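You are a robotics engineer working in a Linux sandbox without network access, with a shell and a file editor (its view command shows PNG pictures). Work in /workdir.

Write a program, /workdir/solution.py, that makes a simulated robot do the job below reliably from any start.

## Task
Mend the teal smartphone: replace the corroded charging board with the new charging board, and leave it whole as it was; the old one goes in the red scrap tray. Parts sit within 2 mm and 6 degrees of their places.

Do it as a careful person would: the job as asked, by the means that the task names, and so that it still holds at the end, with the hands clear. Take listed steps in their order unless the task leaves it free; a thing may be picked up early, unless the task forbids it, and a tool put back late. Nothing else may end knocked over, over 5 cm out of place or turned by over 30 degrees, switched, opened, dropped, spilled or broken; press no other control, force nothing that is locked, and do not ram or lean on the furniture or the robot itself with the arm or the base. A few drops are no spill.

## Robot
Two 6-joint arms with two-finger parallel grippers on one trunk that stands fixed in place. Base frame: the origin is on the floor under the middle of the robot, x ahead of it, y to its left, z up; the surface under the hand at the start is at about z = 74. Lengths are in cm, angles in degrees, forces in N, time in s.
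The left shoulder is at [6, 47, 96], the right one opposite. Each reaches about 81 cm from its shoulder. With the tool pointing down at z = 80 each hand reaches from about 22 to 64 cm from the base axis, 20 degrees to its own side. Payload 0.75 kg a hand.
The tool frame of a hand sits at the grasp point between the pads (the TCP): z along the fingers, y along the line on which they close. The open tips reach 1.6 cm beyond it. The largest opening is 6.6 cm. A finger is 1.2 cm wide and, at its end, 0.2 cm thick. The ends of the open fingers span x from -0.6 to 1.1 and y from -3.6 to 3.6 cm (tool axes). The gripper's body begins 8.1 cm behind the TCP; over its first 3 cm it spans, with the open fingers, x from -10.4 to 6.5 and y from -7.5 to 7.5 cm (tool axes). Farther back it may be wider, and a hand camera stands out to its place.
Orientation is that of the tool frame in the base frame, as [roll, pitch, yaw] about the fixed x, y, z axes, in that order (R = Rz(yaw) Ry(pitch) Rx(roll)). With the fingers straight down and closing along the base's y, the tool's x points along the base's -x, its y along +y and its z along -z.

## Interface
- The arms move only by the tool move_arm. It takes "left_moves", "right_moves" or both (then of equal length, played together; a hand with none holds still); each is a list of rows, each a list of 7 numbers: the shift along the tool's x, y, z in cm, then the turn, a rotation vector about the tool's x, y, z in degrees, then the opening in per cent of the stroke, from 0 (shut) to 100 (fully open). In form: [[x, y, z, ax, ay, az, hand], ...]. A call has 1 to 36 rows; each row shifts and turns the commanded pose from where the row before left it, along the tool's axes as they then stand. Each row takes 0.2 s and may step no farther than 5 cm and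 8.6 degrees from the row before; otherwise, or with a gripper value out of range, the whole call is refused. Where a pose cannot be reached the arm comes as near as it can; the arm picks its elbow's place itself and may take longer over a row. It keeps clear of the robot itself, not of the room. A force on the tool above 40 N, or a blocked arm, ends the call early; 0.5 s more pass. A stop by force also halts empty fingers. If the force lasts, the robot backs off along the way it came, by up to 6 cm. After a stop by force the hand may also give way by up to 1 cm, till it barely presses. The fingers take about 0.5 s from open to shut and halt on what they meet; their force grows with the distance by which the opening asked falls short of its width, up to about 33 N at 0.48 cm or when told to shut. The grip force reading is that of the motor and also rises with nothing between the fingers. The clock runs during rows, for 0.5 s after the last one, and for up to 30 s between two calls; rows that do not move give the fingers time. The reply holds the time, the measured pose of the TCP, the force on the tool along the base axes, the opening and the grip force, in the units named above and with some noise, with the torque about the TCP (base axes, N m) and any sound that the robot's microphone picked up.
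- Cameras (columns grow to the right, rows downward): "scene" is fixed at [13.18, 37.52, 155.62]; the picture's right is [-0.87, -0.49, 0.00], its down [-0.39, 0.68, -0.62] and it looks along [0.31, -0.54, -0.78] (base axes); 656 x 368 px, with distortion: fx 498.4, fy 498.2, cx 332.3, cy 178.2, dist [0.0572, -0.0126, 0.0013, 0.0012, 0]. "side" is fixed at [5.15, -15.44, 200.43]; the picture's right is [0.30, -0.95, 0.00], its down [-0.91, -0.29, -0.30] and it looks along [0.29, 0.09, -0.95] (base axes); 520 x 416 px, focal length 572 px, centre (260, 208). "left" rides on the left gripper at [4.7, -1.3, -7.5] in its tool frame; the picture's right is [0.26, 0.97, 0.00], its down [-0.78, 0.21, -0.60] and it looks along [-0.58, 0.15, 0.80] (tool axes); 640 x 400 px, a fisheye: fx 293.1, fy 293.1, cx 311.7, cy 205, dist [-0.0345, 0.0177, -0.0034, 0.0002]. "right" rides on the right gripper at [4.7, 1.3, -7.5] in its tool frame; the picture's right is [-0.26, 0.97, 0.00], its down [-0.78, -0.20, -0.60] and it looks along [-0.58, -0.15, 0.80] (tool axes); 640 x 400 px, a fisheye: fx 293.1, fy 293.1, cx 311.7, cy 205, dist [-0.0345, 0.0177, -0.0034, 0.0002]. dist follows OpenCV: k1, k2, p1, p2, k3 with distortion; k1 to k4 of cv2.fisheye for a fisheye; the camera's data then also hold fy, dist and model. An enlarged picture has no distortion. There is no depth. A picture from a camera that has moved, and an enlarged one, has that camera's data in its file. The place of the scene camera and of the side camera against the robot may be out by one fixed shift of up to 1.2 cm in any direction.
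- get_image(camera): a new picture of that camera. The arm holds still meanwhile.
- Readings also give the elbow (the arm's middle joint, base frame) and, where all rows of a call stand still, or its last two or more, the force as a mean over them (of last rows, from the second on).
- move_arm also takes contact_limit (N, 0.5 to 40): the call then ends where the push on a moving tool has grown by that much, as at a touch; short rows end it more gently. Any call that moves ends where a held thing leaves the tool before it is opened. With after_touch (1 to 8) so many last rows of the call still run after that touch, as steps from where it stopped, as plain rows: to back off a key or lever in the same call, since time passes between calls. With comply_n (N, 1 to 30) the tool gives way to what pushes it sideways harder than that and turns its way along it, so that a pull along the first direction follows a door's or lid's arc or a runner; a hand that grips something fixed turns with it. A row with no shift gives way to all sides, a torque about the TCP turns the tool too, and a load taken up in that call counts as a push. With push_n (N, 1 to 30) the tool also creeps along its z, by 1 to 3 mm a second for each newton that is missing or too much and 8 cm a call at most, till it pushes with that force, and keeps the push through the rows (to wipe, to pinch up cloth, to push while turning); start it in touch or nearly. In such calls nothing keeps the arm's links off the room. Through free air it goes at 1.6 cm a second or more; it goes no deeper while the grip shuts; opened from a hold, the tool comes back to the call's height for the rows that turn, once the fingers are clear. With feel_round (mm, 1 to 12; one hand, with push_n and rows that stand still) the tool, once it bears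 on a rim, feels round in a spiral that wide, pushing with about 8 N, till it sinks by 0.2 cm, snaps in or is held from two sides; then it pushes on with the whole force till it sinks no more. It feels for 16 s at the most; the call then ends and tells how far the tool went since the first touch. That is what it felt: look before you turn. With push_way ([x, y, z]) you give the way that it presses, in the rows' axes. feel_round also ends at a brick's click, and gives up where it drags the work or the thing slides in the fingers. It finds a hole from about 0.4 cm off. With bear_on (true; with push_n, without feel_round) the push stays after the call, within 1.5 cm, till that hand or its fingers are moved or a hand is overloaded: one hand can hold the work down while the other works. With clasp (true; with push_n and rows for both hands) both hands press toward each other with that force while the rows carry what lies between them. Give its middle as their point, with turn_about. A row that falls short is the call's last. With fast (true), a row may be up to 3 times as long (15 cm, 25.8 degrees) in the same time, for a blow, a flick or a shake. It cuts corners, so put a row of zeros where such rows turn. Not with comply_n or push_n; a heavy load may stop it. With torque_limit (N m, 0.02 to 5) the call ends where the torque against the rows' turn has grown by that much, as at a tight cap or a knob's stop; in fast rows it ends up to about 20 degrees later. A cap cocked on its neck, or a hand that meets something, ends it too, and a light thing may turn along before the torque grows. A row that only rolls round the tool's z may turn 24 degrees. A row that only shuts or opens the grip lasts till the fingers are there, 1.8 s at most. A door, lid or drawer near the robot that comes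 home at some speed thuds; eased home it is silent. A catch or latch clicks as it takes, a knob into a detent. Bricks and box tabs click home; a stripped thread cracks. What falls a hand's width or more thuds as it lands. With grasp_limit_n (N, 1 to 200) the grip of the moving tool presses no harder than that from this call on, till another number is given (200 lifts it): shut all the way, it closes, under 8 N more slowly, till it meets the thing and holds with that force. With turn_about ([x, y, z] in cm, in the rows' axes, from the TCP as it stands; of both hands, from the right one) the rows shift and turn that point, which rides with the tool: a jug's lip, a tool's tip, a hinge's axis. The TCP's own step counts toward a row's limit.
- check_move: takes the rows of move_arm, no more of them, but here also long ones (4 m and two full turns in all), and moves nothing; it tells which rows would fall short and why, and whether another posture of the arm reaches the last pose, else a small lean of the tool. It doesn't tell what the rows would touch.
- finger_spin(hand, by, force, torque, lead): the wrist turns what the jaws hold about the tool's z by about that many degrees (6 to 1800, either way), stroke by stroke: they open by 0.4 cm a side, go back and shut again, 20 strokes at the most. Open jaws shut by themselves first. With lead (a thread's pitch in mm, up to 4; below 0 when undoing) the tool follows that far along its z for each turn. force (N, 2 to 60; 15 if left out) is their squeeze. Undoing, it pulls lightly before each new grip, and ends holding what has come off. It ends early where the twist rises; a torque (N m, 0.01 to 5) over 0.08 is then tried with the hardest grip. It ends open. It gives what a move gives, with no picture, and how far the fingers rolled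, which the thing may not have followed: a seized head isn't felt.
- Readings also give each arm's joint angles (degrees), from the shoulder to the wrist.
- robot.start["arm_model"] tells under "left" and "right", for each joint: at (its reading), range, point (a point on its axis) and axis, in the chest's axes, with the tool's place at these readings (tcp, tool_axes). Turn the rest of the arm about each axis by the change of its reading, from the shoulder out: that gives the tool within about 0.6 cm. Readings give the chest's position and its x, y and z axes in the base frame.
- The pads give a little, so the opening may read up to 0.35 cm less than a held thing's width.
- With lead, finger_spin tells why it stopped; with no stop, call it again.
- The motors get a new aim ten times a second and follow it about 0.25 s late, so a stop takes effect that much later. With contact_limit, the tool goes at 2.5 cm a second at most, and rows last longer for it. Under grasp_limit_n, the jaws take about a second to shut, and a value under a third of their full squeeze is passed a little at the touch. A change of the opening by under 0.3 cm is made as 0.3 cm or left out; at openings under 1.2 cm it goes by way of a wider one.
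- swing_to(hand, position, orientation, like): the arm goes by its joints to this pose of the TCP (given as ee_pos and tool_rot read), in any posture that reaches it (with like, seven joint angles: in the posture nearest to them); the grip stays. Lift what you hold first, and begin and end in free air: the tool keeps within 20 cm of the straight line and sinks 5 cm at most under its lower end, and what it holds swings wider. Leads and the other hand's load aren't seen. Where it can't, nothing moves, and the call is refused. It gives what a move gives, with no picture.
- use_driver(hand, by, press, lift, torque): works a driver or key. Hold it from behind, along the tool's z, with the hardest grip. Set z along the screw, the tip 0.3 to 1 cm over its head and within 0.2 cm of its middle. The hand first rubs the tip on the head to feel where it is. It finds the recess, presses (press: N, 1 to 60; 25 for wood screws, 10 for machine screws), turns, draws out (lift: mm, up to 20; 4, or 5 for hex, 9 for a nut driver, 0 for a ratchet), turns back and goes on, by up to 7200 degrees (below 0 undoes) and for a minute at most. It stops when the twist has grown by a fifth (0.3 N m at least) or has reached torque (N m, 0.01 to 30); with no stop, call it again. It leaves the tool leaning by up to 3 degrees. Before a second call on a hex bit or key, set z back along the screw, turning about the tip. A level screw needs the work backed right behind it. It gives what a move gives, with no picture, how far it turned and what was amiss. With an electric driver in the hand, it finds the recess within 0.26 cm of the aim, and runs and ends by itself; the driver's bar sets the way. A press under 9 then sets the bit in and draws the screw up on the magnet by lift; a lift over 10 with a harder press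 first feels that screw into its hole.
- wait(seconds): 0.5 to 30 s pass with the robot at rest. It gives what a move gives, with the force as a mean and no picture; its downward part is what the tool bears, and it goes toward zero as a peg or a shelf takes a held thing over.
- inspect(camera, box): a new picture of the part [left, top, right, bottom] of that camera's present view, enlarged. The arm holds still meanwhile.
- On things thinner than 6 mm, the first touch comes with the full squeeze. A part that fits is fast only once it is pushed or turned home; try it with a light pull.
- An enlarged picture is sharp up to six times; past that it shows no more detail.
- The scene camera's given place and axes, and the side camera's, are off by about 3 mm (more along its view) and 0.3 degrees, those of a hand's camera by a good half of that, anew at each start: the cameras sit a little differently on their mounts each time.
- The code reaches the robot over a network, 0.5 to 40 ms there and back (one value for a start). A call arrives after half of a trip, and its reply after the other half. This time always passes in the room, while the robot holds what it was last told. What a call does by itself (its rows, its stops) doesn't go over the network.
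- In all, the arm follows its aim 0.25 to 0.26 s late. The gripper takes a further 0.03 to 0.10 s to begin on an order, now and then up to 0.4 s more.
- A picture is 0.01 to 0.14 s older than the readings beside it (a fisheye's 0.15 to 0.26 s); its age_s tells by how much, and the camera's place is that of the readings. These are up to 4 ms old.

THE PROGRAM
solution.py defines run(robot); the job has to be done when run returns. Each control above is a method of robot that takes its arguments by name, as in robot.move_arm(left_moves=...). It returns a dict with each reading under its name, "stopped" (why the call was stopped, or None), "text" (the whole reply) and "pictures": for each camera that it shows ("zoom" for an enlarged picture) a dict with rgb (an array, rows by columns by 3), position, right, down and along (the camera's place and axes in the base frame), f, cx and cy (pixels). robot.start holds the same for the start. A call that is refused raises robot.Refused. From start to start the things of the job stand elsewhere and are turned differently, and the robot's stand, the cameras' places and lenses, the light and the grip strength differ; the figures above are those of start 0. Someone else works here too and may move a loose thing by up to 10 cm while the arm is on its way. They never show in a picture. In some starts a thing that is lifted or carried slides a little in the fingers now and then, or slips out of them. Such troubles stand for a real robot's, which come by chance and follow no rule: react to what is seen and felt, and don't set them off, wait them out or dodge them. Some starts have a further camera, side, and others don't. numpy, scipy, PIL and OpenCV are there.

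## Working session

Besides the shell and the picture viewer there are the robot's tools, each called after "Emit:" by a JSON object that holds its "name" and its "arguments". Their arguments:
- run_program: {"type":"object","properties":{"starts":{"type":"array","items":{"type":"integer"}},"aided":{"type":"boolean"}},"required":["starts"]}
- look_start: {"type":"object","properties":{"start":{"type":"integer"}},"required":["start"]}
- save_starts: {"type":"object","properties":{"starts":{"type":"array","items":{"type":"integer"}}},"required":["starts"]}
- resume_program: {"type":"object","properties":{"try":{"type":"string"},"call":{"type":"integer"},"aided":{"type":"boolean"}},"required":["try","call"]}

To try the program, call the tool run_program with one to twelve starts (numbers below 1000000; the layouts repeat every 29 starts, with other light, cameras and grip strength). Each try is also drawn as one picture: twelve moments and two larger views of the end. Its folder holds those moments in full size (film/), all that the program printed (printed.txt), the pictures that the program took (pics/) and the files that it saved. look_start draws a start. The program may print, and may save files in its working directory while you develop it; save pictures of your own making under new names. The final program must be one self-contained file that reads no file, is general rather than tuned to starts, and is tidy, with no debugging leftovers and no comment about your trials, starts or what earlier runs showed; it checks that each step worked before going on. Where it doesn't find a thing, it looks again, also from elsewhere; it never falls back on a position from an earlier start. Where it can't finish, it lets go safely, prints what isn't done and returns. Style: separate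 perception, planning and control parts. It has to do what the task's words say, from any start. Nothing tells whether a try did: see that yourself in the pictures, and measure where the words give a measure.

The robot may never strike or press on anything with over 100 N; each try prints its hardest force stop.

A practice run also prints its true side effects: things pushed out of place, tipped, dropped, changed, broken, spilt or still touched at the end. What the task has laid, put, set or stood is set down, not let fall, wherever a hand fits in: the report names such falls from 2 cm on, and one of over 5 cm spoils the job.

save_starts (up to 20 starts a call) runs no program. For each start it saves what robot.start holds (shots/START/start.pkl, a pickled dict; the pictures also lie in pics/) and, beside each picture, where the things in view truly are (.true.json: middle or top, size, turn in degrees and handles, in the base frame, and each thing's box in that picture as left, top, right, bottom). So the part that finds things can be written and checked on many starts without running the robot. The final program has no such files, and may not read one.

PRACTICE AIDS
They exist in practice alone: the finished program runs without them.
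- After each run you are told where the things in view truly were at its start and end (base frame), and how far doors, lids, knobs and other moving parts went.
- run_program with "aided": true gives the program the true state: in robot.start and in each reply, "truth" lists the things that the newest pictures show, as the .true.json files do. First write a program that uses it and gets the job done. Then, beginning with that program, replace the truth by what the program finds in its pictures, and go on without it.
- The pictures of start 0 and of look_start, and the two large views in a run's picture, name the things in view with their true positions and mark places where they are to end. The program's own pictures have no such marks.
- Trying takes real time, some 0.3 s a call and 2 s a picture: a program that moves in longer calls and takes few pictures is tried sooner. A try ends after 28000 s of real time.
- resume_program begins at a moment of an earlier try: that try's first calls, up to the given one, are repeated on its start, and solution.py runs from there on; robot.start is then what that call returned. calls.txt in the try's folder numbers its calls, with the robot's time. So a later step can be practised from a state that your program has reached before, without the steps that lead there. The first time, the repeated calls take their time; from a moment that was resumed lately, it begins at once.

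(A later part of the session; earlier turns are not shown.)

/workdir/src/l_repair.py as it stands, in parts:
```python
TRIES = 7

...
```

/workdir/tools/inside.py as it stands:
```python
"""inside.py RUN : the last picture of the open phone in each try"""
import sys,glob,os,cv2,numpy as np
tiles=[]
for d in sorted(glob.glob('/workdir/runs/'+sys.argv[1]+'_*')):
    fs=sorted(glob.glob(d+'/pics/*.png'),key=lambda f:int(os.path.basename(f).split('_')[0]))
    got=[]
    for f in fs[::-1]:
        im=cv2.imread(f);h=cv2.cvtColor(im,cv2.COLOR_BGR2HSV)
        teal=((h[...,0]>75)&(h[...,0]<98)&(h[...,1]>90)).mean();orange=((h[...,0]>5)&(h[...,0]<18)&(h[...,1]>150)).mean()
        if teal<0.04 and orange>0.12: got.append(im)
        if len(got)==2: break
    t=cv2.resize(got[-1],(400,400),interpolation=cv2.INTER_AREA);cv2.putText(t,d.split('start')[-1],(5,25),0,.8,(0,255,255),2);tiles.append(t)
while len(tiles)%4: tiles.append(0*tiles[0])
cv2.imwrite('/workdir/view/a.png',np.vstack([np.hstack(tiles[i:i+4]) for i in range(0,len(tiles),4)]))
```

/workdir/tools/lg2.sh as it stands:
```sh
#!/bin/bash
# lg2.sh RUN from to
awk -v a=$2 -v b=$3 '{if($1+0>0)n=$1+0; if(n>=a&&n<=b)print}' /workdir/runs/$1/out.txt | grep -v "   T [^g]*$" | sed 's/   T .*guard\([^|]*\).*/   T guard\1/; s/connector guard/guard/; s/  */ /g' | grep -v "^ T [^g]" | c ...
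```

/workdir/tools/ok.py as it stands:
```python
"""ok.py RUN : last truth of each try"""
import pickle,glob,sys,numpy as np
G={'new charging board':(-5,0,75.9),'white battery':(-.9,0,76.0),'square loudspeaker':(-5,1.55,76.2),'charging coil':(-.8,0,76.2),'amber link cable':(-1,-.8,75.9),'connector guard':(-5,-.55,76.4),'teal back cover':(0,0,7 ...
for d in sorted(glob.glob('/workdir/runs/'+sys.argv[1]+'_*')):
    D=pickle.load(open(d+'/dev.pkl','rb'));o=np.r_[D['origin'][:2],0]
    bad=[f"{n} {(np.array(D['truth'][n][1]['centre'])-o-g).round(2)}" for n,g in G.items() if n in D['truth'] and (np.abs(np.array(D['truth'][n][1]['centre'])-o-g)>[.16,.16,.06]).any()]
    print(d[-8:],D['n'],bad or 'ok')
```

```bash
cd /workdir; tools/lg2.sh 067_start2093 0 2000 | grep -n -i -E "search|TROUBLE|touch|close up|resembles|drag|cable" | tail -70 | cut -c1-220
```

```text
177:405 touch 0.21 | r tip [-23.39 -7.33 -0.81] F [ -6. -11. 15.] gap 2.2 off [ 1.7 -0.1]
178:408 fit#303 CABLE r0.3 0.40/296 [-0.01 -0.04 -0. ] [-0. 0. -0.3] 0.1s
179:408 fit#304 CABLE r0.3 0.48/288 [ 0.07 -0.06 -0.19] [-0.1 0.2 -0.3] 0.1s
180:411 resembles link cable 0.69
181:411 TROUBLE the fingers do not come down beside the link cable
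182:415 resembles link cable 0.89
183:421 fit#310 CABLE r0.3 0.61/223 [-0.05 -0.02 0. ] [-0. 0. -0.5] 0.1s
184:421 resembles link cable 0.86
185:421 pick link cable 0.71 [-0.13 0.36 -0.7 ] | r tip [-16.42 -7.07 0.36] F [-1. -3. -2.] gap 2.79 off [-0.6 -0.2]
186:424 fit#312 CABLE r0.3 0.58/219 [-0.06 -0.02 -0. ] [-0. 0. -0.1] 0.1s
187:424 fit#313 CABLE r0.3 0.61/220 [-0. -0.02 -0.05] [-1. 0.9 -0.2] 0.1s
188:424 resembles link cable 0.86
189:424 pick link cable 0.71 [-0.16 0.14 -0.7 ] | r tip [-16.43 -7.31 0.28] F [ 4. 6. -4.] gap 2.79 off [-0.6 0.2]
190:427 touch -0.18 | r tip [-16.6 -7.35 -0.78] F [-6. -8. 16.] gap 2.84 off [1.7 0. ]
193:432 TROUBLE the fingers did not close well on the link cable
194:437 resembles link cable 0.71
195:441 fit#318 CABLE r0.3 0.57/261 [0.05 0.01 0.03] [-0. 0. -0.1] 0.1s
196:441 fit#319 CABLE r0.3 0.58/263 [0.04 0.01 0.05] [-0.5 0.3 -0.2] 0.1s
197:441 resembles link cable 0.67
198:441 pick link cable 0.71 [ 0.03 0.12 -0.67] | r tip [-23.29 -7.29 -0.37] F [-1. -0. 4.] gap 2.2 off [0.7 0.1]
199:443 touch 0.4 | r tip [-23.2 -7.25 -0.79] F [-4. -8. 16.] gap 2.18 off [ 1.8 -0. ]
200:446 fit#320 CABLE r0.3 0.40/297 [-0.04 -0.04 -0. ] [-0. 0. -0.1] 0.1s
201:446 fit#321 CABLE r0.3 0.41/296 [-0. -0.05 -0.12] [-0.3 0.5 -0.1] 0.1s
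202:449 resembles link cable 0.68
203:452 touch 0.24 | r tip [-23.27 -7.22 -0.8 ] F [-3. -8. 16.] gap 2.18 off [ 1.7 -0. ]
204:455 fit#326 CABLE r0.3 0.41/296 [-0.03 -0.06 -0. ] [-0. 0. -0.2] 0.1s
205:455 fit#327 CABLE r0.3 0.44/292 [ 0.05 -0.07 -0.15] [-0.2 0.3 -0.2] 0.2s
206:458 resembles link cable 0.68
207:461 touch 0.26 | r tip [-23.35 -7.22 -0.81] F [-4. -7. 15.] gap 2.18 off [1.6 0. ]
208:464 fit#332 CABLE r0.3 0.41/296 [-0.01 -0.03 -0. ] [-0. 0. -0.2] 0.1s
209:464 fit#333 CABLE r0.3 0.43/292 [ 0.03 -0.04 -0.13] [-0.3 0.4 -0.2] 0.1s
210:467 resembles link cable 0.68
211:467 TROUBLE the fingers do not come down beside the link cable
212:471 resembles link cable 0.39
213:475 fit#340 CABLE r0.3 0.46/293 [ 0.06 -0.05 -0.02] [ 0. -0. -0.2] 0.1s
214:475 fit#341 CABLE r0.3 0.47/289 [ 0.03 -0.05 -0.05] [ 0.2 0.1 -0.2] 0.1s
215:475 resembles link cable 0.42
216:475 close up 0.53 [-18.75 -5.78 -1.69] yaw 4.9 0.48
217:475 TROUBLE the link cable is not where it was
218:484 drag link cable [-1.5 -2.6 0. ] | r tip [-20.37 -6.93 -1.19] F [-5. -8. 13.] gap 0.0 off [1.5 0.1]
219:485 dragged | r tip [-21.82 -9.43 -1.19] F [ 7. 12. -3.] gap 0.0 off [-0.8 0.5]
220:492 search link cable 0.95 [-21.55 -8.89 -1.14] None 1.08 [-21.63 -8.87 -0.93] 5.06 0.73
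221:496 resembles link cable 0.94
222:500 resembles link cable 0.93
223:500 pick link cable 0.71 [ 0.07 -0.12 -0.63] | r tip [-17.74 -9.12 -0.58] F [-1. -1. 7.] gap 2.79 off [0.6 0.2]
224:503 touch 0.05 | r tip [-17.69 -9.04 -1.36] F [-3. -7. 14.] gap 2.82 off [1.6 0. ]
229:514 seat link cable [ 0.06 0.01 0.14 -0.28 0. -0.72] ~ [-0.1 0.45 3.22]
230:518 seat link cable [ 0.06 0.01 0.14 -0.27 0. -0.69] ~ [0.08 0.14 0.92]
231:521 seat link cable [ 0.06 0.01 0.14 -0.28 0. -0.69] ~ [-0.01 0. 0.38] ~ [-0.06 -0.02 0.36]
234:531 check link cable True 0.0 ~ [-0.03 0.02 0.15]
248:560 resembles battery 0.79
249:565 resembles battery 0.74
251:568 touch 0.04 | r tip [-13.17 -27.12 -1.25] F [-6. -4. 20.] gap 5.81 off [1.6 0.1]
263:601 resembles loudspeaker 0.89
264:605 resembles loudspeaker 0.83
266:607 touch 0.26 | r tip [-20.47 9.97 -1.33] F [ -8. -18. 10.] gap 2.88 off [1.4 0.1]
282:652 resembles guard 0.91
283:656 resembles guard 0.92
285:660 touch -0.12 | r tip [-16.34 -13.87 -1.49] F [-8. -8. 14.] gap 3.08 off [1.6 0.1]
303:701 resembles charging coil 0.97
304:705 resembles charging coil 0.97
306:708 touch -0.07 | r tip [-12.25 -11.83 -1.46] F [-8. -6. 18.] gap 6.4 off [1.8 0.1]
318:741 resembles back cover -0.57
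319:741 close up 0.01 [-17.98 -1.76 -1.88] yaw -54.8 0.17
320:741 TROUBLE the back cover is not where it was
321:748 search back cover 1.09 [-23.3 3.5 -0.93] None 0.97 [-23.3 3.55 -0.96] 0.42 1.0
322:752 resembles back cover 0.87
323:758 resembles back cover 0.84
325:762 resembles back cover 0.84
327:764 touch 0.1 | r tip [-24.65 3.4 -1.34] F [-4. -8. 12.] gap 6.56 off [ 1.6 -0.1]
```

```bash
cd /workdir; tools/lg2.sh 067_start2093 330 445 | cut -c1-200; cat src/h_hand.py
```

```text
330 seat new board [ 0.17 -0.03 -0.05 1.02 0.26 0.18] ~ [ 0.06 -0.07 0.36]
334 seat new board [ 0.18 -0.03 -0.05 1.12 0.27 0.29] ~ [-0.04 0.06 0.32]
339 seat new board [ 0.18 -0.03 -0.05 1.2 0.28 0.34] ~ [-0.01 0.01 0.3 ] ~ [ 0.02 -0.05 0.43]
346 side 180.0 1 [-0.01 0.02 0.03] -0.23 0.18
349 side 90.0 2 [0.02 0.07 0.12] -0.21 0.61
349 check new board True 0.0 ~ [-0.01 0.03 -0.01]
===== 9 fit the link cable call 349 real 820 cpu 79
352 resembles link cable 0.9
356 fit#279 CABLE r0.3 0.50/220 [-0.08 -0.05 -0.01] [-0. 0. -1.] 0.1s
356 fit#280 CABLE r0.3 0.51/223 [-0.03 -0.06 -0.11] [-0.9 -0.1 -1. ] 0.1s
356 resembles link cable 0.83
356 pick link cable 0.71 [-0.14 0.28 -0.67] | r tip [-16.54 -7.08 0.55] F [-4. -7. 7.] gap 2.79 off [ 0.7 -0.3]
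359 fit#281 CABLE r0.3 0.50/220 [-0.08 -0.06 -0.01] [-0. 0. -1.1] 0.1s
359 fit#282 CABLE r0.3 0.50/220 [-0.06 -0.06 -0.06] [-1.1 0.3 -1.2] 0.1s
359 resembles link cable 0.84
359 pick link cable 0.71 [-0.11 0.24 -0.68] | r tip [-16.63 -7.25 0.48] F [ 6. 8. -8.] gap 2.79 off [-0.8 0.4]
362 touch -0.39 | r tip [-16.83 -7.54 -0.8 ] F [-6. -8. 16.] gap 2.84 off [1.7 0. ]
365 eased 0.06 [ 0.52 -0.29 -0.03] | r tip [-16.79 -7.52 -0.74] F [ 2. 3. -6.] gap 2.79 off [-0.7 0.1]
369 touch -0.01 | r tip [-16.3 -7.27 -0.81] F [-6. -5. 17.] gap 2.84 off [ 1.7 -0. ]
374 eased 0.07 [-0.11 -0.05 0.1 ] | r tip [-16.19 -7.18 -0.73] F [ 0. 2. -3.] gap 2.79 off [-0.3 0.1]
375 grip 20 0 1.4 [-0.02 -0.13 0.12] | r tip [-16.27 -7.25 -0.79] F [ 0. 3. -3.] gap 0.0 off [-0.3 0. ]
376 TROUBLE the fingers did not close well on the link cable
381 resembles link cable 0.72
385 fit#289 CABLE r0.3 0.59/269 [0.05 0. 0.01] [-0. 0. -0.2] 0.1s
385 fit#290 CABLE r0.3 0.58/270 [0.05 0.01 0.01] [-0.4 0.1 -0.2] 0.1s
385 resembles link cable 0.67
385 pick link cable 0.71 [-0.01 0.1 -0.56] | r tip [-23.24 -7.29 -0.51] F [-0. -3. 4.] gap 2.2 off [0.7 0.1]
387 touch 0.41 | r tip [-23.19 -7.25 -0.8 ] F [-2. -8. 20.] gap 2.2 off [ 1.9 -0.1]
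390 fit#291 CABLE r0.3 0.41/297 [-0. -0. -0.] [-0. 0. 0.] 0.1s
390 fit#292 CABLE r0.3 0.42/296 [ 0.03 -0.01 -0.11] [-0.2 0.5 -0. ] 0.1s
393 resembles link cable 0.68
396 touch 0.27 | r tip [-23.32 -7.28 -0.78] F [ -7. -13. 17.] gap 2.2 off [ 1.8 -0.1]
399 fit#297 CABLE r0.3 0.41/297 [-0. -0.03 -0. ] [-0. 0. -0.2] 0.1s
399 fit#298 CABLE r0.3 0.41/294 [ 0.03 -0.04 -0.12] [-0.2 0.6 -0.3] 0.1s
402 resembles link cable 0.69
405 touch 0.21 | r tip [-23.39 -7.33 -0.81] F [ -6. -11. 15.] gap 2.2 off [ 1.7 -0.1]
408 fit#303 CABLE r0.3 0.40/296 [-0.01 -0.04 -0. ] [-0. 0. -0.3] 0.1s
408 fit#304 CABLE r0.3 0.48/288 [ 0.07 -0.06 -0.19] [-0.1 0.2 -0.3] 0.1s
411 resembles link cable 0.69
411 TROUBLE the fingers do not come down beside the link cable
415 resembles link cable 0.89
421 fit#310 CABLE r0.3 0.61/223 [-0.05 -0.02 0. ] [-0. 0. -0.5] 0.1s
421 resembles link cable 0.86
421 pick link cable 0.71 [-0.13 0.36 -0.7 ] | r tip [-16.42 -7.07 0.36] F [-1. -3. -2.] gap 2.79 off [-0.6 -0.2]
424 fit#312 CABLE r0.3 0.58/219 [-0.06 -0.02 -0. ] [-0. 0. -0.1] 0.1s
424 fit#313 CABLE r0.3 0.61/220 [-0. -0.02 -0.05] [-1. 0.9 -0.2] 0.1s
424 resembles link cable 0.86
424 pick link cable 0.71 [-0.16 0.14 -0.7 ] | r tip [-16.43 -7.31 0.28] F [ 4. 6. -4.] gap 2.79 off [-0.6 0.2]
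427 touch -0.18 | r tip [-16.6 -7.35 -0.78] F [-6. -8. 16.] gap 2.84 off [1.7 0. ]
430 eased 0.06 [ 0.24 -0.14 0.05] | r tip [-16.57 -7.33 -0.72] F [ 3. 5. -4.] gap 2.79 off [-0.7 0.1]
431 grip 20 0 1.4 [ 0.22 -0.15 0.02] | r tip [-16.55 -7.34 -0.69] F [ 2. 2. -5.] gap 0.0 off [-0.7 0.1]
432 TROUBLE the fingers did not close well on the link cable
437 resembles link cable 0.71
441 fit#318 CABLE r0.3 0.57/261 [0.05 0.01 0.03] [-0. 0. -0.1] 0.1s
441 fit#319 CABLE r0.3 0.58/263 [0.04 0.01 0.05] [-0.5 0.3 -0.2] 0.1s
441 resembles link cable 0.67
441 pick link cable 0.71 [ 0.03 0.12 -0.67] | r tip [-23.29 -7.29 -0.37] F [-1. -0. 4.] gap 2.2 off [0.7 0.1]
443 touch 0.4 | r tip [-23.2 -7.25 -0.79] F [-4. -8. 16.] gap 2.18 off [ 1.8 -0. ]
TIP = pose([0.4, 0, 1.59])
STROKE = 6.6
OPEN_FINGERS = [(FINGERS[sign], pose([0, sign * STROKE / 2, 0])) for sign in (-1, 1)]
SINK, BEAR = np.array([0, 1, 0, 0, 0, 0]), np.array([0, 1, 0.35, 0, 0, 0])


def attitude(yaw=0.0, lean=0.0):
    """Fingers down and closing across the given heading, with their tips leaning toward it."""
    return turn([0, 0, yaw]) @ turn([0, -lean, 0]) @ np.diag([-1.0, 1.0, -1.0])


def raised(place, height):
    return pose([0, 0, height]) @ place


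class Hand:
    """An arm with its fingers and its camera.  It is steered by the pose of its finger tips in the holder's frame."""

    def __init__(self, arm, holder):
        self.robot, self.side, self.arm = arm.robot, arm.side, arm
        self.lens = View(arm.robot.start["pictures"][arm.side])
        self.mount, self.base = inverse(arm.chain.tool) @ self.lens.pose, inverse(holder)
        self.shift, self.skew = np.zeros(3), np.eye(3)
        self.oriented, self.clarity, self.squeeze = False, 0.55, 200

    @property
    def tip(self):
        read = self.base @ self.arm.tool @ TIP
        return pose(read[:3, 3] + self.shift, self.skew @ read[:3, :3])

    @property
    def camera(self):
        return self.tip @ inverse(TIP) @ self.mount

    @property
    def lowest(self):
        """The height of the lower corner of the finger tips."""
        return self.tip[2, 3] - 0.5 * abs(self.tip[2, 0])

    def fingers(self):
        return [(FINGERS[sign], self.tip @ inverse(TIP) @ pose([0, sign * self.arm.gap / 2, 0])) for sign in (-1, 1)]

    def tool_for(self, tip):
        return inverse(self.base) @ pose(tip[:3, 3] - self.shift, self.skew.T @ tip[:3, :3]) @ inverse(TIP)

    def correct(self, motion):
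        """Take into account that the fixed things appear moved by this much."""
        true, tip = inverse(motion) @ self.tip, self.tip
        self.shift = self.shift + true[:3, 3] - tip[:3, 3]
        self.skew = turn(turn_of(true[:3, :3] @ tip[:3, :3].T @ self.skew))

    def distance(self, point):
        """How far a point is from the shoulder, on the level."""
        return np.linalg.norm((point - apply(self.base, self.arm.chain.shoulder))[:2])

    def stretch(self, tip):
        """How far the arm has to reach for a pose; infinite if it would meet the trunk or a joint's end."""
        chain, tool = self.arm.chain, self.tool_for(tip)
        stretch = chain.stretch(tool)
        if stretch > 60 or chain.room(tool) < 0:
            return stretch if stretch > 60 else np.inf
        joints = chain.posture(tool)
        return stretch if ((joints > chain.range[:, 0] + 4) & (joints < chain.range[:, 1] - 4)).all() else np.inf

    def look(self, points=None, least=110):
        """A picture, enlarged so that it holds these points if any are given."""
        self.arm.note(self.robot.wait(seconds=0.5))
        if points is None:
            view = View(self.robot.get_image(camera=self.side)["pictures"][self.side])
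        else:
            view = enlarge(self.robot, self.side, self.lens, apply(inverse(self.camera), points), least)
        view.pose = self.camera
        return view

    def calibrate(self):
        """Find how the camera sits on the hand from a picture of the open fingers, if that is the clearest so far."""
        view = self.look(np.concatenate([apply(place, body.corners[:4]) for body, place in self.fingers()]), 280)
        result = fit(view, self.fingers(), [], [], self.tip, [0.4, 0.4, 0.4, 0.2, 0.2, 0.2], reach=0.6)
        log("calibrate", result.support, step_of(inverse(self.tip) @ result.motion @ self.tip)[:3])  # DEV
        if result.support > self.clarity:
            self.mount, self.clarity = inverse(result.motion @ self.tip @ inverse(TIP)) @ self.camera, result.support

    def check(self):
        if self.arm.stopped:
            raise Trouble(f"the {self.side} arm {self.arm.stopped}")

    def grip(self, opening, squeeze=200):
        self.arm.opening = float(np.clip(100 * opening / STROKE, 0, 100))
        self.arm.send([], rest=2, **({} if squeeze == self.squeeze else {"grasp_limit_n": squeeze}))
        self.squeeze = squeeze

    def go(self, tip, pace=3.0, **options):
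        self.arm.follow(self.arm.line(self.tool_for(tip), pace), **options)
        self.check()

    def rise(self, height, pace=1.0, **options):
        self.go(raised(self.tip, height), pace, **{"learn": 0.0, **options})

    def travel(self, tip, floor):
        """Go to a pose in free air, no lower than the floor on the way, and come to rest for a picture."""
        far, pace = np.linalg.norm((tip - self.tip)[:2, 3]) > 1.5, 3.0 if self.arm.opening else 2.0
        if far and self.tip[2, 3] < floor - 0.4:
            self.rise(floor - self.tip[2, 3])
        if far and tip[2, 3] < floor - 0.3:
            self.go(raised(tip, floor - tip[2, 3]), pace)
            self.go(tip, pace=1.0, rest=1)
        else:
            self.go(tip, pace, rest=2)

    def step(self, tip, point=(0, 0, 0), **options):
        """One small move that puts a point, given in the frame of the tips, where it is at this pose."""
        joints = self.arm.near(self.tool_for(tip), apply(TIP, point))
        self.arm.follow([(joints + self.arm.joints) / 2, joints], **options)
        self.check()

    def touch(self):
        """Sink till something bears the hand.  Only the shoulder is moved, so the tips do not slide once in touch."""
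        arm = self.arm
        for _ in range(5):
            joints, level = arm.joints, self.tip[2, 3]
            drop_per_degree = -arm.chain.forward(joints)[1][2] @ SINK
            arm.follow([joints + angle * SINK for angle in (0.33, 0.66, 1.0)], learn=0.0)
            self.check()
            if (arm.joints - joints) @ SINK < 0.4 or level - self.tip[2, 3] < 0.3 * drop_per_degree:
                return
        raise Trouble(f"the {self.side} hand feels nothing under it")

    def slide(self, shift):
        """Move along what the hand rests on, bearing on it with a few newtons."""
        path = self.arm.line(self.tool_for(pose(shift) @ self.tip), 0.5)
        self.arm.follow([joints + 0.8 * SINK for joints in path], rest=1, learn=0.0)
        self.check()

    def ease(self):
        """Take the weight off what the hand rests on, so that the fingers can slide on it."""
        arm, level = self.arm, self.tip[2, 3]
        for share in (0.4, 0.0):
            arm.send([arm.joints + arm.lead(arm.joints, -share * SINK)], rest=1)
            self.check()
            if self.tip[2, 3] < level + 0.1:
                return
            self.touch()

    def relax(self):
        """Let no joint pull hard, so that the hand neither creeps nor springs while the fingers move."""
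        arm = self.arm
        arm.offset[0] = 0.0
        pull = arm.chain.solve(arm.aim, arm.joints) - arm.joints - arm.lead(arm.joints, 0.0)
        arm.send([arm.joints + arm.lead(arm.joints, 0.4 * np.clip(pull / arm.BAND, -1, 1))])
        self.check()

    def bear(self, force):
        """Push ever harder on what the hand rests on, till it snaps or the force is reached."""
        arm, snaps = self.arm, self.arm.snaps
        start = arm.joints + arm.lead(arm.joints, SINK)
        for angle in np.arange(1.5, 6.0, 0.6):
            arm.send([start + angle * BEAR], rest=2)
            log("bear", angle, self)  # DEV
            if arm.stopped or arm.snaps > snaps or arm.force[2] > force:
                break

    def settle(self, tip, points, across, upright, tries=4):
        """Step toward a pose till the readings put these points within the given distances of their goals."""
        for _ in range(tries):
            self.step(tip, np.mean(points, 0), rest=1)
            errors = apply(self.tip, points) - apply(tip, points)
            if np.linalg.norm(errors[:, :2], axis=1).max() < across and abs(errors[:, 2].mean()) < upright:
                break
```

```bash
cd /workdir; sed -i 's/^TRIES = 7/TRIES = 9/' src/l_repair.py; tools/final.sh /tmp/f.py; python3 tools/names.py /tmp/f.py | grep -v "unused local"; awk 'length>120' /tmp/f.py; wc /tmp/f.py; tools/mk.sh; cat dev.json; python3 -m py_compile solution.py
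```

```text
unused globals ['STOP_GREY', 'run', 'finger']
attrs never read set()
long lines 0 max 120
  2310  14554 120503 /tmp/f.py
{}
```

Emit:
{"name": "run_program", "arguments": {"starts": [2099,2103,2104,2105,2106,2107,2108,2109,2110,2111,2112,2113], "aided": true}}

```text
start 2099: the program ran to its end; ended at 803 s after 674 calls; force stops 0; side effects: none; picture: runs/069_start2099/film.png
truly, at the start (base frame, cm): new charging board middle [43.0, 8.0, 75.3], turned -90.0 degrees; smartphone frame middle [48.8, -4.5, 76.0], turned -90.0 degrees; teal back cover middle [48.8, -4.5, 76.3], turned -90.0 degrees; scrap top [52.9, 8.0, 74.4], turned 126.0 degrees; display module middle [45.5, -31.2, 75.3], turned -90.0 degrees; earpiece capsule middle [45.5, -37.3, 75.3], turned -90.0 degrees; red scrap tray middle [52.9, 8.0, 75.1], turned 126.0 degrees; round loudspeaker middle [56.0, -31.2, 75.4], turned -90.0 degrees; white torch lamp middle [45.5, -42.0, 75.4], turned -90.0 degrees
truly, at the end (base frame, cm): new charging board middle [43.8, -4.5, 75.9], turned -90.0 degrees; white battery middle [47.9, -4.5, 76.0], turned -90.0 degrees; square loudspeaker middle [43.8, -2.9, 76.2], turned -90.0 degrees; charging coil middle [48.0, -4.5, 76.2], turned -89.0 degrees; smartphone frame middle [48.8, -4.5, 76.0], turned -90.0 degrees; amber link cable middle [47.8, -5.3, 75.9], turned -90.0 degrees; connector guard middle [43.8, -5.1, 76.4], turned -90.0 degrees; teal back cover middle [48.8, -4.5, 76.3], turned -90.0 degrees; corroded charging board middle [53.2, 9.3, 74.6], turned -150.0 degrees; scrap top [52.9, 8.0, 74.4], turned 126.0 degrees; earpiece capsule middle [45.5, -37.3, 75.3], turned -90.0 degrees; white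 torch lamp middle [45.5, -42.0, 75.4], turned -90.0 degrees; display module middle [45.5, -31.2, 75.3], turned -90.0 degrees; rubber keypad middle [45.5, -48.0, 75.4], turned -90.0 degrees; round loudspeaker middle [56.0, -31.2, 75.4], turned -90.0 degrees; grey chassis middle [58.0, -39.0, 75.7], turned -90.0 degrees
Trying again: the corroded board is not where it was.

start 2103: the program ran to its end; ended at 667 s after 583 calls; force stops 0; side effects: none; picture: runs/069_start2103/film.png
truly, at the start (base frame, cm): new charging board middle [43.0, 3.0, 75.3], turned -90.0 degrees; smartphone frame middle [48.8, -9.5, 76.0], turned -90.0 degrees; teal back cover middle [48.8, -9.5, 76.3], turned -90.0 degrees; scrap top [34.7, 3.1, 74.4], turned -91.0 degrees; red scrap tray middle [34.7, 3.1, 75.1], turned -91.0 degrees; display module middle [45.5, -36.2, 75.3], turned -90.0 degrees; earpiece capsule middle [45.5, -42.3, 75.3], turned -90.0 degrees; round loudspeaker middle [56.0, -36.2, 75.4], turned -90.0 degrees
truly, at the end (base frame, cm): new charging board middle [43.8, -9.5, 75.9], turned -90.0 degrees; smartphone frame middle [48.8, -9.5, 76.0], turned -90.0 degrees; teal back cover middle [48.8, -9.5, 76.3], turned -90.0 degrees; corroded charging board middle [35.0, 3.3, 74.6], turned -89.0 degrees; scrap top [34.7, 3.1, 74.4], turned -91.0 degrees; display module middle [45.5, -36.2, 75.3], turned -90.0 degrees; earpiece capsule middle [45.5, -42.3, 75.3], turned -90.0 degrees; white torch lamp middle [45.5, -47.0, 75.4], turned -90.0 degrees; rubber keypad middle [45.5, -53.0, 75.4], turned -90.0 degrees; round loudspeaker middle [56.0, -36.2, 75.4], turned -90.0 degrees; grey chassis middle [58.0, -44.0, 75.7], turned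 -90.0 degrees; front housing middle [58.0, -53.0, 75.6], turned -90.0 degrees; red scrap tray middle [34.7, 3.1, 75.1], turned -91.0 degrees

start 2104: the program ran to its end; ended at 738 s after 659 calls; force stops 0; side effects: none; picture: runs/069_start2104/film.png
truly, at the start (base frame, cm): new charging board middle [43.0, 8.1, 75.3], turned -88.0 degrees; smartphone frame middle [48.8, -4.5, 76.0], turned -90.0 degrees; teal back cover middle [48.8, -4.5, 76.3], turned -90.0 degrees; scrap top [53.5, 9.5, 74.4], turned -90.0 degrees; display module middle [45.5, -31.2, 75.3], turned -90.0 degrees; earpiece capsule middle [45.5, -37.3, 75.3], turned -90.0 degrees; round loudspeaker middle [56.0, -31.2, 75.4], turned -90.0 degrees; white torch lamp middle [45.5, -42.0, 75.4], turned -90.0 degrees; grey chassis middle [58.0, -39.0, 75.7], turned -90.0 degrees; red scrap tray middle [53.5, 9.5, 75.1], turned -90.0 degrees; rubber keypad middle [45.5, -48.0, 75.4], turned -90.0 degrees; smartphone leaflet middle [73.9, -7.6, 87.3], turned -100.0 degrees; front housing middle [58.0, -48.0, 75.6], turned -90.0 degrees
truly, at the end (base frame, cm): new charging board middle [43.8, -4.5, 75.9], turned -91.0 degrees; white battery middle [47.9, -4.5, 76.0], turned -90.0 degrees; square loudspeaker middle [43.8, -2.9, 76.2], turned -90.0 degrees; charging coil middle [48.0, -4.5, 76.2], turned -90.0 degrees; smartphone frame middle [48.8, -4.5, 76.0], turned -90.0 degrees; amber link cable middle [47.8, -5.3, 75.9], turned -89.0 degrees; connector guard middle [43.8, -5.1, 76.4], turned -90.0 degrees; teal back cover middle [48.8, -4.5, 76.3], turned -90.0 degrees; scrap top [53.5, 9.5, 74.4], turned -90.0 degrees; earpiece capsule middle [45.5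, -37.3, 75.3], turned -90.0 degrees; white torch lamp middle [45.5, -42.0, 75.4], turned -90.0 degrees; display module middle [45.5, -31.2, 75.3], turned -90.0 degrees; rubber keypad middle [45.5, -48.0, 75.4], turned -90.0 degrees; round loudspeaker middle [56.0, -31.2, 75.4], turned -90.0 degrees; grey chassis middle [58.0, -39.0, 75.7], turned -90.0 degrees; front housing middle [58.0, -48.0, 75.6], turned -90.0 degrees

start 2105: the program ran to its end; ended at 720 s after 613 calls; force stops 0; side effects: none; picture: runs/069_start2105/film.png
truly, at the start (base frame, cm): new charging board middle [38.0, 13.0, 75.3], turned -90.0 degrees; smartphone frame middle [43.8, 0.5, 76.0], turned -90.0 degrees; teal back cover middle [43.8, 0.5, 76.3], turned -90.0 degrees; scrap top [48.5, 14.5, 74.4], turned -90.0 degrees; red scrap tray middle [48.5, 14.5, 75.1], turned -90.0 degrees; display module middle [40.5, -26.2, 75.3], turned -90.0 degrees; earpiece capsule middle [40.5, -32.3, 75.3], turned -90.0 degrees; round loudspeaker middle [51.0, -26.2, 75.4], turned -90.0 degrees; smartphone leaflet middle [69.2, -2.8, 87.3], turned -87.0 degrees
truly, at the end (base frame, cm): new charging board middle [38.8, 0.5, 75.9], turned -90.0 degrees; white battery middle [42.9, 0.5, 76.0], turned -90.0 degrees; square loudspeaker middle [38.8, 2.1, 76.2], turned -91.0 degrees; charging coil middle [43.0, 0.5, 76.2], turned -90.0 degrees; smartphone frame middle [43.8, 0.5, 76.0], turned -90.0 degrees; amber link cable middle [42.8, -0.3, 75.9], turned -90.0 degrees; teal back cover middle [43.8, 0.5, 76.3], turned -90.0 degrees; corroded charging board middle [48.3, 14.6, 74.6], turned -89.0 degrees; scrap top [48.5, 14.5, 74.4], turned -90.0 degrees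; white torch lamp middle [40.5, -37.0, 75.4], turned -90.0 degrees; rubber keypad middle [40.5, -43.0, 75.4], turned -90.0 degrees; earpiece capsule middle [40.5, -32.3, 75.3], turned -90.0 degrees; display module middle [40.5, -26.2, 75.3], turned -90.0 degrees; grey chassis middle [53.0, -34.0, 75.7], turned -90.0 degrees; front housing middle [53.0, -43.0, 75.6], turned -90.0 degrees; round loudspeaker middle [51.0, -26.2, 75.4], turned -90.0 degrees
Trying again: the link cable did not drop into its seat.
Trying again: the loudspeaker is not where it was.

start 2106: the program ran to its end; ended at 721 s after 606 calls; force stops 0; side effects: none; picture: runs/069_start2106/film.png
truly, at the start (base frame, cm): new charging board middle [38.0, 13.0, 75.3], turned -90.0 degrees; smartphone frame middle [43.8, 0.5, 76.0], turned -90.0 degrees; teal back cover middle [43.8, 0.5, 76.3], turned -90.0 degrees; scrap top [49.7, 12.4, 74.4], turned -112.0 degrees; display module middle [40.5, -26.2, 75.3], turned -90.0 degrees; red scrap tray middle [49.7, 12.4, 75.1], turned -112.0 degrees; earpiece capsule middle [40.5, -32.3, 75.3], turned -90.0 degrees; round loudspeaker middle [51.0, -26.2, 75.4], turned -90.0 degrees; white torch lamp middle [40.5, -37.0, 75.4], turned -90.0 degrees; grey chassis middle [53.0, -34.0, 75.7], turned -90.0 degrees; rubber keypad middle [40.5, -43.0, 75.4], turned -90.0 degrees; smartphone leaflet middle [72.1, -3.2, 87.3], turned -84.0 degrees; front housing middle [53.0, -43.0, 75.6], turned -90.0 degrees
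truly, at the end (base frame, cm): new charging board middle [38.8, 0.5, 75.9], turned -90.0 degrees; white battery middle [42.9, 0.5, 76.0], turned -90.0 degrees; charging coil middle [43.0, 0.6, 76.2], turned -90.0 degrees; smartphone frame middle [43.8, 0.5, 76.0], turned -90.0 degrees; amber link cable middle [42.8, -0.3, 75.9], turned -89.0 degrees; teal back cover middle [43.8, 0.5, 76.3], turned -90.0 degrees; corroded charging board middle [49.8, 12.2, 74.6], turned -90.0 degrees; scrap top [49.8, 12.3, 74.4], turned -112.0 degrees; white torch lamp middle [40.5, -37.0, 75.4], turned -90.0 degrees; rubber keypad middle [40.5, -43.0, 75.4], turned -90.0 degrees; earpiece capsule middle [40.5, -32.3, 75.3], turned -90.0 degrees; display module middle [40.5, -26.2, 75.3], turned -90.0 degrees; grey chassis middle [53.0, -34.0, 75.7], turned -90.0 degrees; front housing middle [53.0, -43.0, 75.6], turned -90.0 degrees; round loudspeaker middle [51.0, -26.2, 75.4], turned -90.0 degrees; red scrap tray middle [49.8, 12.3, 75.1], turned -112.0 degrees

start 2107: the program ran to its end; ended at 719 s after 632 calls; force stops 0; side effects: none; picture: runs/069_start2107/film.png
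truly, at the start (base frame, cm): new charging board middle [43.0, 3.0, 75.3], turned -90.0 degrees; smartphone frame middle [48.8, -9.5, 76.0], turned -90.0 degrees; teal back cover middle [48.8, -9.5, 76.3], turned -90.0 degrees; scrap top [52.5, 6.2, 74.4], turned -94.0 degrees; display module middle [45.5, -36.2, 75.3], turned -90.0 degrees; earpiece capsule middle [45.5, -42.3, 75.3], turned -90.0 degrees; round loudspeaker middle [56.0, -36.2, 75.4], turned -90.0 degrees; white torch lamp middle [45.5, -47.0, 75.4], turned -90.0 degrees; grey chassis middle [58.0, -44.0, 75.7], turned -90.0 degrees; rubber keypad middle [45.5, -53.0, 75.4], turned -90.0 degrees; front housing middle [58.0, -53.0, 75.6], turned -90.0 degrees; smartphone leaflet middle [75.5, -13.4, 87.3], turned -72.0 degrees; red scrap tray middle [52.5, 6.2, 75.1], turned -94.0 degrees
truly, at the end (base frame, cm): new charging board middle [43.8, -9.5, 75.9], turned -90.0 degrees; white battery middle [47.9, -9.5, 76.0], turned -90.0 degrees; square loudspeaker middle [43.8, -7.9, 76.2], turned -90.0 degrees; charging coil middle [48.0, -9.5, 76.2], turned -89.0 degrees; smartphone frame middle [48.8, -9.5, 76.0], turned -90.0 degrees; amber link cable middle [47.8, -10.3, 75.9], turned -90.0 degrees; connector guard middle [43.8, -10.0, 76.4], turned -89.0 degrees; teal back cover middle [48.8, -9.5, 76.3], turned -89.0 degrees; corroded charging board middle [54.1, 6.0, 74.6], turned -120.0 degrees; scrap top [52.4, 6.2, 74.4], turned -94.0 degrees; display module middle [45.5, -36.2, 75.3], turned -90.0 degrees; earpiece capsule middle [45.5, -42.3, 75.3], turned -90.0 degrees; white torch lamp middle [45.5, -47.0, 75.4], turned -90.0 degrees; rubber keypad middle [45.5, -53.0, 75.4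], turned -90.0 degrees; round loudspeaker middle [56.0, -36.2, 75.4], turned -90.0 degrees; grey chassis middle [58.0, -44.0, 75.7], turned -90.0 degrees

start 2108: the program ran to its end; ended at 753 s after 630 calls; force stops 0; side effects: none; picture: runs/069_start2108/film.png
truly, at the start (base frame, cm): new charging board middle [48.0, -2.0, 75.3], turned -90.0 degrees; teal back cover middle [53.8, -14.5, 76.3], turned -90.0 degrees; scrap top [57.2, -2.6, 74.4], turned 174.0 degrees; red scrap tray middle [57.2, -2.6, 75.1], turned 174.0 degrees; display module middle [50.5, -41.2, 75.3], turned -90.0 degrees; earpiece capsule middle [50.5, -47.3, 75.3], turned -90.0 degrees; white torch lamp middle [50.5, -52.0, 75.4], turned -90.0 degrees; round loudspeaker middle [61.0, -41.2, 75.4], turned -90.0 degrees; rubber keypad middle [50.5, -58.0, 75.4], turned -90.0 degrees; grey chassis middle [63.0, -49.0, 75.7], turned -90.0 degrees
truly, at the end (base frame, cm): new charging board middle [48.8, -14.5, 75.9], turned -90.0 degrees; smartphone frame middle [53.8, -14.5, 76.0], turned -90.0 degrees; teal back cover middle [53.8, -14.5, 76.3], turned -89.0 degrees; corroded charging board middle [57.2, -1.3, 74.6], turned -30.0 degrees; scrap top [57.3, -2.6, 74.4], turned 174.0 degrees; display module middle [50.5, -41.2, 75.3], turned -90.0 degrees; earpiece capsule middle [50.5, -47.3, 75.3], turned -90.0 degrees; white torch lamp middle [50.5, -52.0, 75.4], turned -90.0 degrees; rubber keypad middle [50.5, -58.0, 75.4], turned -90.0 degrees; round loudspeaker middle [61.0, -41.2, 75.4], turned -90.0 degrees; grey chassis middle [63.0, -49.0, 75.7], turned -90.0 degrees; front housing middle [63.0, -58.0, 75.6], turned -90.0 degrees
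Trying again: the right arm stopped in row 10 (right hand): the held thing left the tool; the commanded pose is now the measured one.

start 2109: the program ran to its end; ended at 768 s after 684 calls; force stops 0; side effects: none; picture: runs/069_start2109/film.png
truly, at the start (base frame, cm): new charging board middle [43.0, 8.0, 75.3], turned -90.0 degrees; smartphone frame middle [48.8, -4.5, 76.0], turned -90.0 degrees; teal back cover middle [48.8, -4.5, 76.3], turned -90.0 degrees; scrap top [53.5, 9.5, 74.4], turned -90.0 degrees; display module middle [45.5, -31.2, 75.3], turned -90.0 degrees; earpiece capsule middle [45.5, -37.3, 75.3], turned -90.0 degrees; round loudspeaker middle [56.0, -31.2, 75.4], turned -90.0 degrees; white torch lamp middle [45.5, -42.0, 75.4], turned -90.0 degrees; grey chassis middle [58.0, -39.0, 75.7], turned -90.0 degrees; red scrap tray middle [53.5, 9.5, 75.1], turned -90.0 degrees; rubber keypad middle [45.5, -48.0, 75.4], turned -90.0 degrees; smartphone leaflet middle [77.3, -7.0, 87.3], turned -97.0 degrees; front housing middle [58.0, -48.0, 75.6], turned -90.0 degrees
truly, at the end (base frame, cm): new charging board middle [43.8, -4.5, 75.9], turned -90.0 degrees; white battery middle [47.9, -4.5, 76.0], turned -90.0 degrees; square loudspeaker middle [43.8, -3.0, 76.2], turned -90.0 degrees; charging coil middle [48.0, -4.6, 76.2], turned -90.0 degrees; smartphone frame middle [48.8, -4.5, 76.0], turned -90.0 degrees; amber link cable middle [47.8, -5.3, 75.9], turned -90.0 degrees; connector guard middle [43.8, -5.1, 76.4], turned -90.0 degrees; teal back cover middle [48.8, -4.5, 76.3], turned -90.0 degrees; corroded charging board middle [52.5, 11.3, 74.6], turned -89.0 degrees; scrap top [53.5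, 9.5, 74.4], turned -90.0 degrees; earpiece capsule middle [45.5, -37.3, 75.3], turned -90.0 degrees; white torch lamp middle [45.5, -42.0, 75.4], turned -90.0 degrees; display module middle [45.5, -31.2, 75.3], turned -90.0 degrees; rubber keypad middle [45.5, -48.0, 75.4], turned -90.0 degrees; round loudspeaker middle [56.0, -31.2, 75.4], turned -90.0 degrees; grey chassis middle [58.0, -39.0, 75.7], turned -90.0 degrees

start 2110: the program ran to its end; ended at 667 s after 575 calls; force stops 0; side effects: none; picture: runs/069_start2110/film.png
truly, at the start (base frame, cm): new charging board middle [43.0, 3.0, 75.3], turned -90.0 degrees; smartphone frame middle [48.8, -9.5, 76.0], turned -90.0 degrees; teal back cover middle [48.8, -9.5, 76.3], turned -90.0 degrees; scrap top [52.6, 2.9, 74.4], turned -56.0 degrees; display module middle [45.5, -36.2, 75.3], turned -90.0 degrees; round loudspeaker middle [56.0, -36.2, 75.4], turned -90.0 degrees; earpiece capsule middle [45.5, -42.3, 75.3], turned -90.0 degrees; grey chassis middle [58.0, -44.0, 75.7], turned -90.0 degrees; white torch lamp middle [45.5, -47.0, 75.4], turned -90.0 degrees; rubber keypad middle [45.5, -53.0, 75.4], turned -90.0 degrees; front housing middle [58.0, -53.0, 75.6], turned -90.0 degrees; smartphone leaflet middle [75.2, -12.6, 87.3], turned -96.0 degrees; red scrap tray middle [52.6, 2.9, 75.1], turned -56.0 degrees; keypad phone leaflet middle [79.4, -63.0, 87.3], turned -90.0 degrees
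truly, at the end (base frame, cm): new charging board middle [43.8, -9.5, 75.9], turned -90.0 degrees; smartphone frame middle [48.8, -9.5, 76.0], turned -90.0 degrees; teal back cover middle [48.8, -9.5, 76.3], turned -90.0 degrees; corroded charging board middle [52.6, 3.1, 74.6], turned -30.0 degrees; scrap top [52.7, 2.9, 74.4], turned -56.0 degrees; display module middle [45.5, -36.2, 75.3], turned -90.0 degrees; earpiece capsule middle [45.5, -42.3, 75.3], turned -90.0 degrees; white torch lamp middle [45.5, -47.0, 75.4], turned -90.0 degrees; rubber keypad middle [45.5, -53.0, 75.4], turned -90.0 degrees; round loudspeaker middle [56.0, -36.2, 75.4], turned -90.0 degrees; grey chassis middle [58.0, -44.0, 75.7], turned -90.0 degrees; front housing middle [58.0, -53.0, 75.6], turned -90.0 degrees; red scrap tray middle [52.7, 2.9, 75.1], turned -56.0 degrees

start 2111: the program ran to its end; ended at 778 s after 671 calls; force stops 0; side effects: none; picture: runs/069_start2111/film.png
truly, at the start (base frame, cm): new charging board middle [38.0, 8.0, 75.3], turned -90.0 degrees; smartphone frame middle [43.8, -4.5, 76.0], turned -90.0 degrees; teal back cover middle [43.8, -4.5, 76.3], turned -90.0 degrees; scrap top [47.9, 8.3, 74.4], turned 152.0 degrees; red scrap tray middle [47.9, 8.3, 75.1], turned 152.0 degrees; display module middle [40.5, -31.2, 75.3], turned -90.0 degrees
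truly, at the end (base frame, cm): new charging board middle [38.8, -4.5, 75.9], turned -90.0 degrees; white battery middle [42.9, -4.5, 76.0], turned -90.0 degrees; square loudspeaker middle [38.8, -3.0, 76.2], turned -90.0 degrees; charging coil middle [43.0, -4.5, 76.2], turned -90.0 degrees; smartphone frame middle [43.8, -4.5, 76.0], turned -90.0 degrees; amber link cable middle [42.8, -5.3, 75.9], turned -90.0 degrees; connector guard middle [38.8, -5.1, 76.4], turned -89.0 degrees; teal back cover middle [43.8, -4.5, 76.3], turned -90.0 degrees; corroded charging board middle [47.4, 9.7, 74.6], turned -120.0 degrees; scrap top [47.9, 8.3, 74.4], turned 152.0 degrees; earpiece capsule middle [40.5, -37.3, 75.3], turned -90.0 degrees; white torch lamp middle [40.5, -42.0, 75.4], turned -90.0 degrees; display module middle [40.5, -31.2, 75.3], turned -90.0 degrees; rubber keypad middle [40.5, -48.0, 75.4], turned -90.0 degrees; round loudspeaker middle [51.0, -31.2, 75.4], turned -90.0 degrees; grey chassis middle [53.0, -39.0, 75.7], turned -90.0 degrees

start 2112: the program ran to its end; ended at 713 s after 622 calls; force stops 1, the hardest at 40 N; side effects: none; picture: runs/069_start2112/film.png
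truly, at the start (base frame, cm): new charging board middle [38.0, 13.0, 75.3], turned -90.0 degrees; smartphone frame middle [43.8, 0.5, 76.0], turned -90.0 degrees; teal back cover middle [43.8, 0.5, 76.3], turned -90.0 degrees; scrap top [48.5, 14.5, 74.4], turned -90.0 degrees; display module middle [40.5, -26.2, 75.3], turned -90.0 degrees; earpiece capsule middle [40.5, -32.3, 75.3], turned -90.0 degrees; round loudspeaker middle [51.0, -26.2, 75.4], turned -90.0 degrees; white torch lamp middle [40.5, -37.0, 75.4], turned -90.0 degrees; red scrap tray middle [48.5, 14.5, 75.1], turned -90.0 degrees; grey chassis middle [53.0, -34.0, 75.7], turned -90.0 degrees; rubber keypad middle [40.5, -43.0, 75.4], turned -90.0 degrees; smartphone leaflet middle [71.2, -3.4, 87.3], turned -84.0 degrees; front housing middle [53.0, -43.0, 75.6], turned -90.0 degrees
truly, at the end (base frame, cm): new charging board middle [38.8, 0.5, 75.9], turned -90.0 degrees; white battery middle [42.9, 0.5, 76.0], turned -90.0 degrees; charging coil middle [43.0, 0.5, 76.2], turned -90.0 degrees; smartphone frame middle [43.8, 0.5, 76.0], turned -90.0 degrees; amber link cable middle [42.8, -0.3, 75.9], turned -89.0 degrees; teal back cover middle [43.8, 0.5, 76.3], turned -90.0 degrees; corroded charging board middle [48.2, 14.4, 74.6], turned -89.0 degrees; scrap top [48.5, 14.5, 74.4], turned -90.0 degrees; white torch lamp middle [40.5, -37.0, 75.4], turned -90.0 degrees; rubber keypad middle [40.5, -43.0, 75.4], turned -90.0 degrees; earpiece capsule middle [40.5, -32.3, 75.3], turned -90.0 degrees; display module middle [40.5, -26.2, 75.3], turned -90.0 degrees; grey chassis middle [53.0, -34.0, 75.7], turned -90.0 degrees; front housing middle [53.0, -43.0, 75.6], turned -90.0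 degrees; round loudspeaker middle [51.0, -26.2, 75.4], turned -90.0 degrees; red scrap tray middle [48.5, 14.5, 75.1], turned -90.0 degrees
Trying again: the left arm stopped in row 4 (left hand): the force on the tool passed its limit at 40 N (the readings are from after the stop); the commanded pose is now the measured one.

start 2113: the program ran to its end; ended at 939 s after 773 calls; force stops 0; side effects: none; picture: runs/069_start2113/film.png
truly, at the start (base frame, cm): new charging board middle [43.0, 8.0, 75.3], turned -90.0 degrees; smartphone frame middle [48.8, -4.5, 76.0], turned -90.0 degrees; teal back cover middle [48.8, -4.5, 76.3], turned -90.0 degrees; scrap top [53.5, 9.5, 74.4], turned -90.0 degrees; display module middle [45.5, -31.2, 75.3], turned -90.0 degrees; earpiece capsule middle [45.5, -37.3, 75.3], turned -90.0 degrees; round loudspeaker middle [56.0, -31.2, 75.4], turned -90.0 degrees; white torch lamp middle [45.5, -42.0, 75.4], turned -90.0 degrees; red scrap tray middle [53.5, 9.5, 75.1], turned -90.0 degrees; grey chassis middle [58.0, -39.0, 75.7], turned -90.0 degrees; rubber keypad middle [45.5, -48.0, 75.4], turned -90.0 degrees
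truly, at the end (base frame, cm): new charging board middle [43.8, -4.5, 75.9], turned -90.0 degrees; white battery middle [47.9, -4.5, 76.0], turned -90.0 degrees; charging coil middle [48.0, -4.5, 76.2], turned -90.0 degrees; smartphone frame middle [48.8, -4.5, 76.0], turned -90.0 degrees; amber link cable middle [47.8, -5.3, 75.9], turned -90.0 degrees; teal back cover middle [48.8, -4.5, 76.3], turned -90.0 degrees; corroded charging board middle [54.3, 11.3, 74.6], turned -180.0 degrees; scrap top [53.5, 9.5, 74.4], turned -90.0 degrees; earpiece capsule middle [45.5, -37.3, 75.3], turned -90.0 degrees; white torch lamp middle [45.5, -42.0, 75.4], turned -90.0 degrees; display module middle [45.5, -31.2, 75.3], turned -90.0 degrees; rubber keypad middle [45.5, -48.0, 75.4], turned -90.0 degrees; round loudspeaker middle [56.0, -31.2, 75.4], turned -90.0 degrees; grey chassis middle [58.0, -39.0, 75.7], turned -90.0 degrees; front housing middle [58.0, -48.0, 75.6], turned -90.0 degrees; red scrap tray middle [53.5, 9.5, 75.1], turned -90.0 degrees
Trying again: the right arm stopped in row 2 (right hand): the held thing left the tool; the commanded pose is now the measured one.
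Trying again: the link cable did not drop into its seat.
Trying again: the loudspeaker is not where it was.
Trying again: the right arm stopped in row 13 (right hand): the held thing left the tool; the commanded pose is now the measured one.
```

```bash
cd /workdir; python3 tools/ok.py 069; python3 tools/inside.py 069; python3 tools/drops.py 069; ls runs | tail -15
```

```text
tart2099 674 ok
tart2103 583 ok
tart2104 659 ok
tart2105 613 ok
tart2106 606 ok
tart2107 632 ok
tart2108 630 ok
tart2109 684 ok
tart2110 575 ok
tart2111 671 ok
tart2112 622 ok
tart2113 773 ok
start2108 353 battery [-0.6  0.1  0.8] {'tilt': 4} 
start2113 170 battery [-17.1   4.9  -1.2] {'tilt': 0} 
start2113 538 loudspeaker [-7.2 -0.8  0.7] {'tilt': 5} 
067_start2101
067_start2102
068_start2099
069_start2099
069_start2103
069_start2104
069_start2105
069_start2106
069_start2107
069_start2108
069_start2109
069_start2110
069_start2111
069_start2112
069_start2113
```

```bash
cd /workdir; cat tools/ok.py | head -50; grep -n "TROUBLE" runs/069_start2112/out.txt; tools/lg2.sh 069_start2112 0 2000 | grep -B12 -A8 TROUBLE | cut -c1-200
```

```text
"""ok.py RUN : last truth of each try"""
import pickle,glob,sys,numpy as np
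G={'new charging board':(-5,0,75.9),'white battery':(-.9,0,76.0),'square loudspeaker':(-5,1.55,76.2),'charging coil':(-.8,0,76.2),'amber link cable':(-1,-.8,75.9),'connector guard':(-5,-.55,76.4),'teal back cover':(0,0,76.3)}
for d in sorted(glob.glob('/workdir/runs/'+sys.argv[1]+'_*')):
    D=pickle.load(open(d+'/dev.pkl','rb'));o=np.r_[D['origin'][:2],0]
    bad=[f"{n} {(np.array(D['truth'][n][1]['centre'])-o-g).round(2)}" for n,g in G.items() if n in D['truth'] and (np.abs(np.array(D['truth'][n][1]['centre'])-o-g)>[.16,.16,.06]).any()]
    print(d[-8:],D['n'],bad or 'ok')
87:200 TROUBLE the left arm stopped in row 4 (left hand): the force on the tool passed its limit at 40 N (the readings are from after the stop); the commanded pose is now the measured one
170 lift 0.45 [-0. -0.03 0.45]
171 lift 1.0 [-0.1 0.13 0.79]
175 spot check battery 3635 0 2
179 set battery -0.09 | l tip [-12.44 10.47 -1.15] F [-2. 2. 12.] gap 4.26 off [1.3 0.1]
185 resembles battery 0.74
185 lies battery [-12.53 10.49 -1.1 ] -0.2 0.42
===== 6 take out the link cable call 185 real 534 cpu 49
194 pick link cable 0.71 [-0.06 -0.02 -0.79] | l tip [ 2.89 -0.82 1.46] F [-11. 16. 2.] gap 2.17 off [-0.4 1. ]
197 pick link cable 0.0 [-0.01 0.06 0.02] | l tip [ 2.85 -0.75 0.65] F [-2. 3. 7.] gap 2.15 off [-0.1 1.4]
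198 relaxed [-0.01 0.07 0.02]
199 grip 20 0 0.8 [-0.01 0.02 -0.01] | l tip [ 2.85 -0.79 0.68] F [-16. 22. 0.] gap 1.28 off [-0.5 0.4]
200 !! ['heard: pop', 'stopped in row 4 (left hand): the force on the tool passed its limit at 40 N (the readings are from after t
200 TROUBLE the left arm stopped in row 4 (left hand): the force on the tool passed its limit at 40 N (the readings are from after
204 spot check link cable 2805 0 0
209 set link cable -0.11 | l tip [-17.85 15.3 -1.13] F [-2. 4. 14.] gap 1.28 off [1.7 0.2]
215 resembles link cable 0.93
215 lies link cable [-17.86 11.45 -0.93] 90.1 0.02
===== 7 put the corroded board in the scrap tray call 215 real 587 cpu 50
222 pick corroded board 0.68 [-0.03 -0.03 -0.8 ] | l tip [-5.05 -2.02 1.45] F [-6. 10. 1.] gap 1.48 off [-0.5 0.4]
226 pick corroded board 0.0 [0.01 0.12 0.01] | l tip [-5.09 -1.86 0.65] F [-6. 10. 3.] gap 1.48 off [ 0.6 -0.3]
227 relaxed [ 0.01 0.13 -0. ]
```

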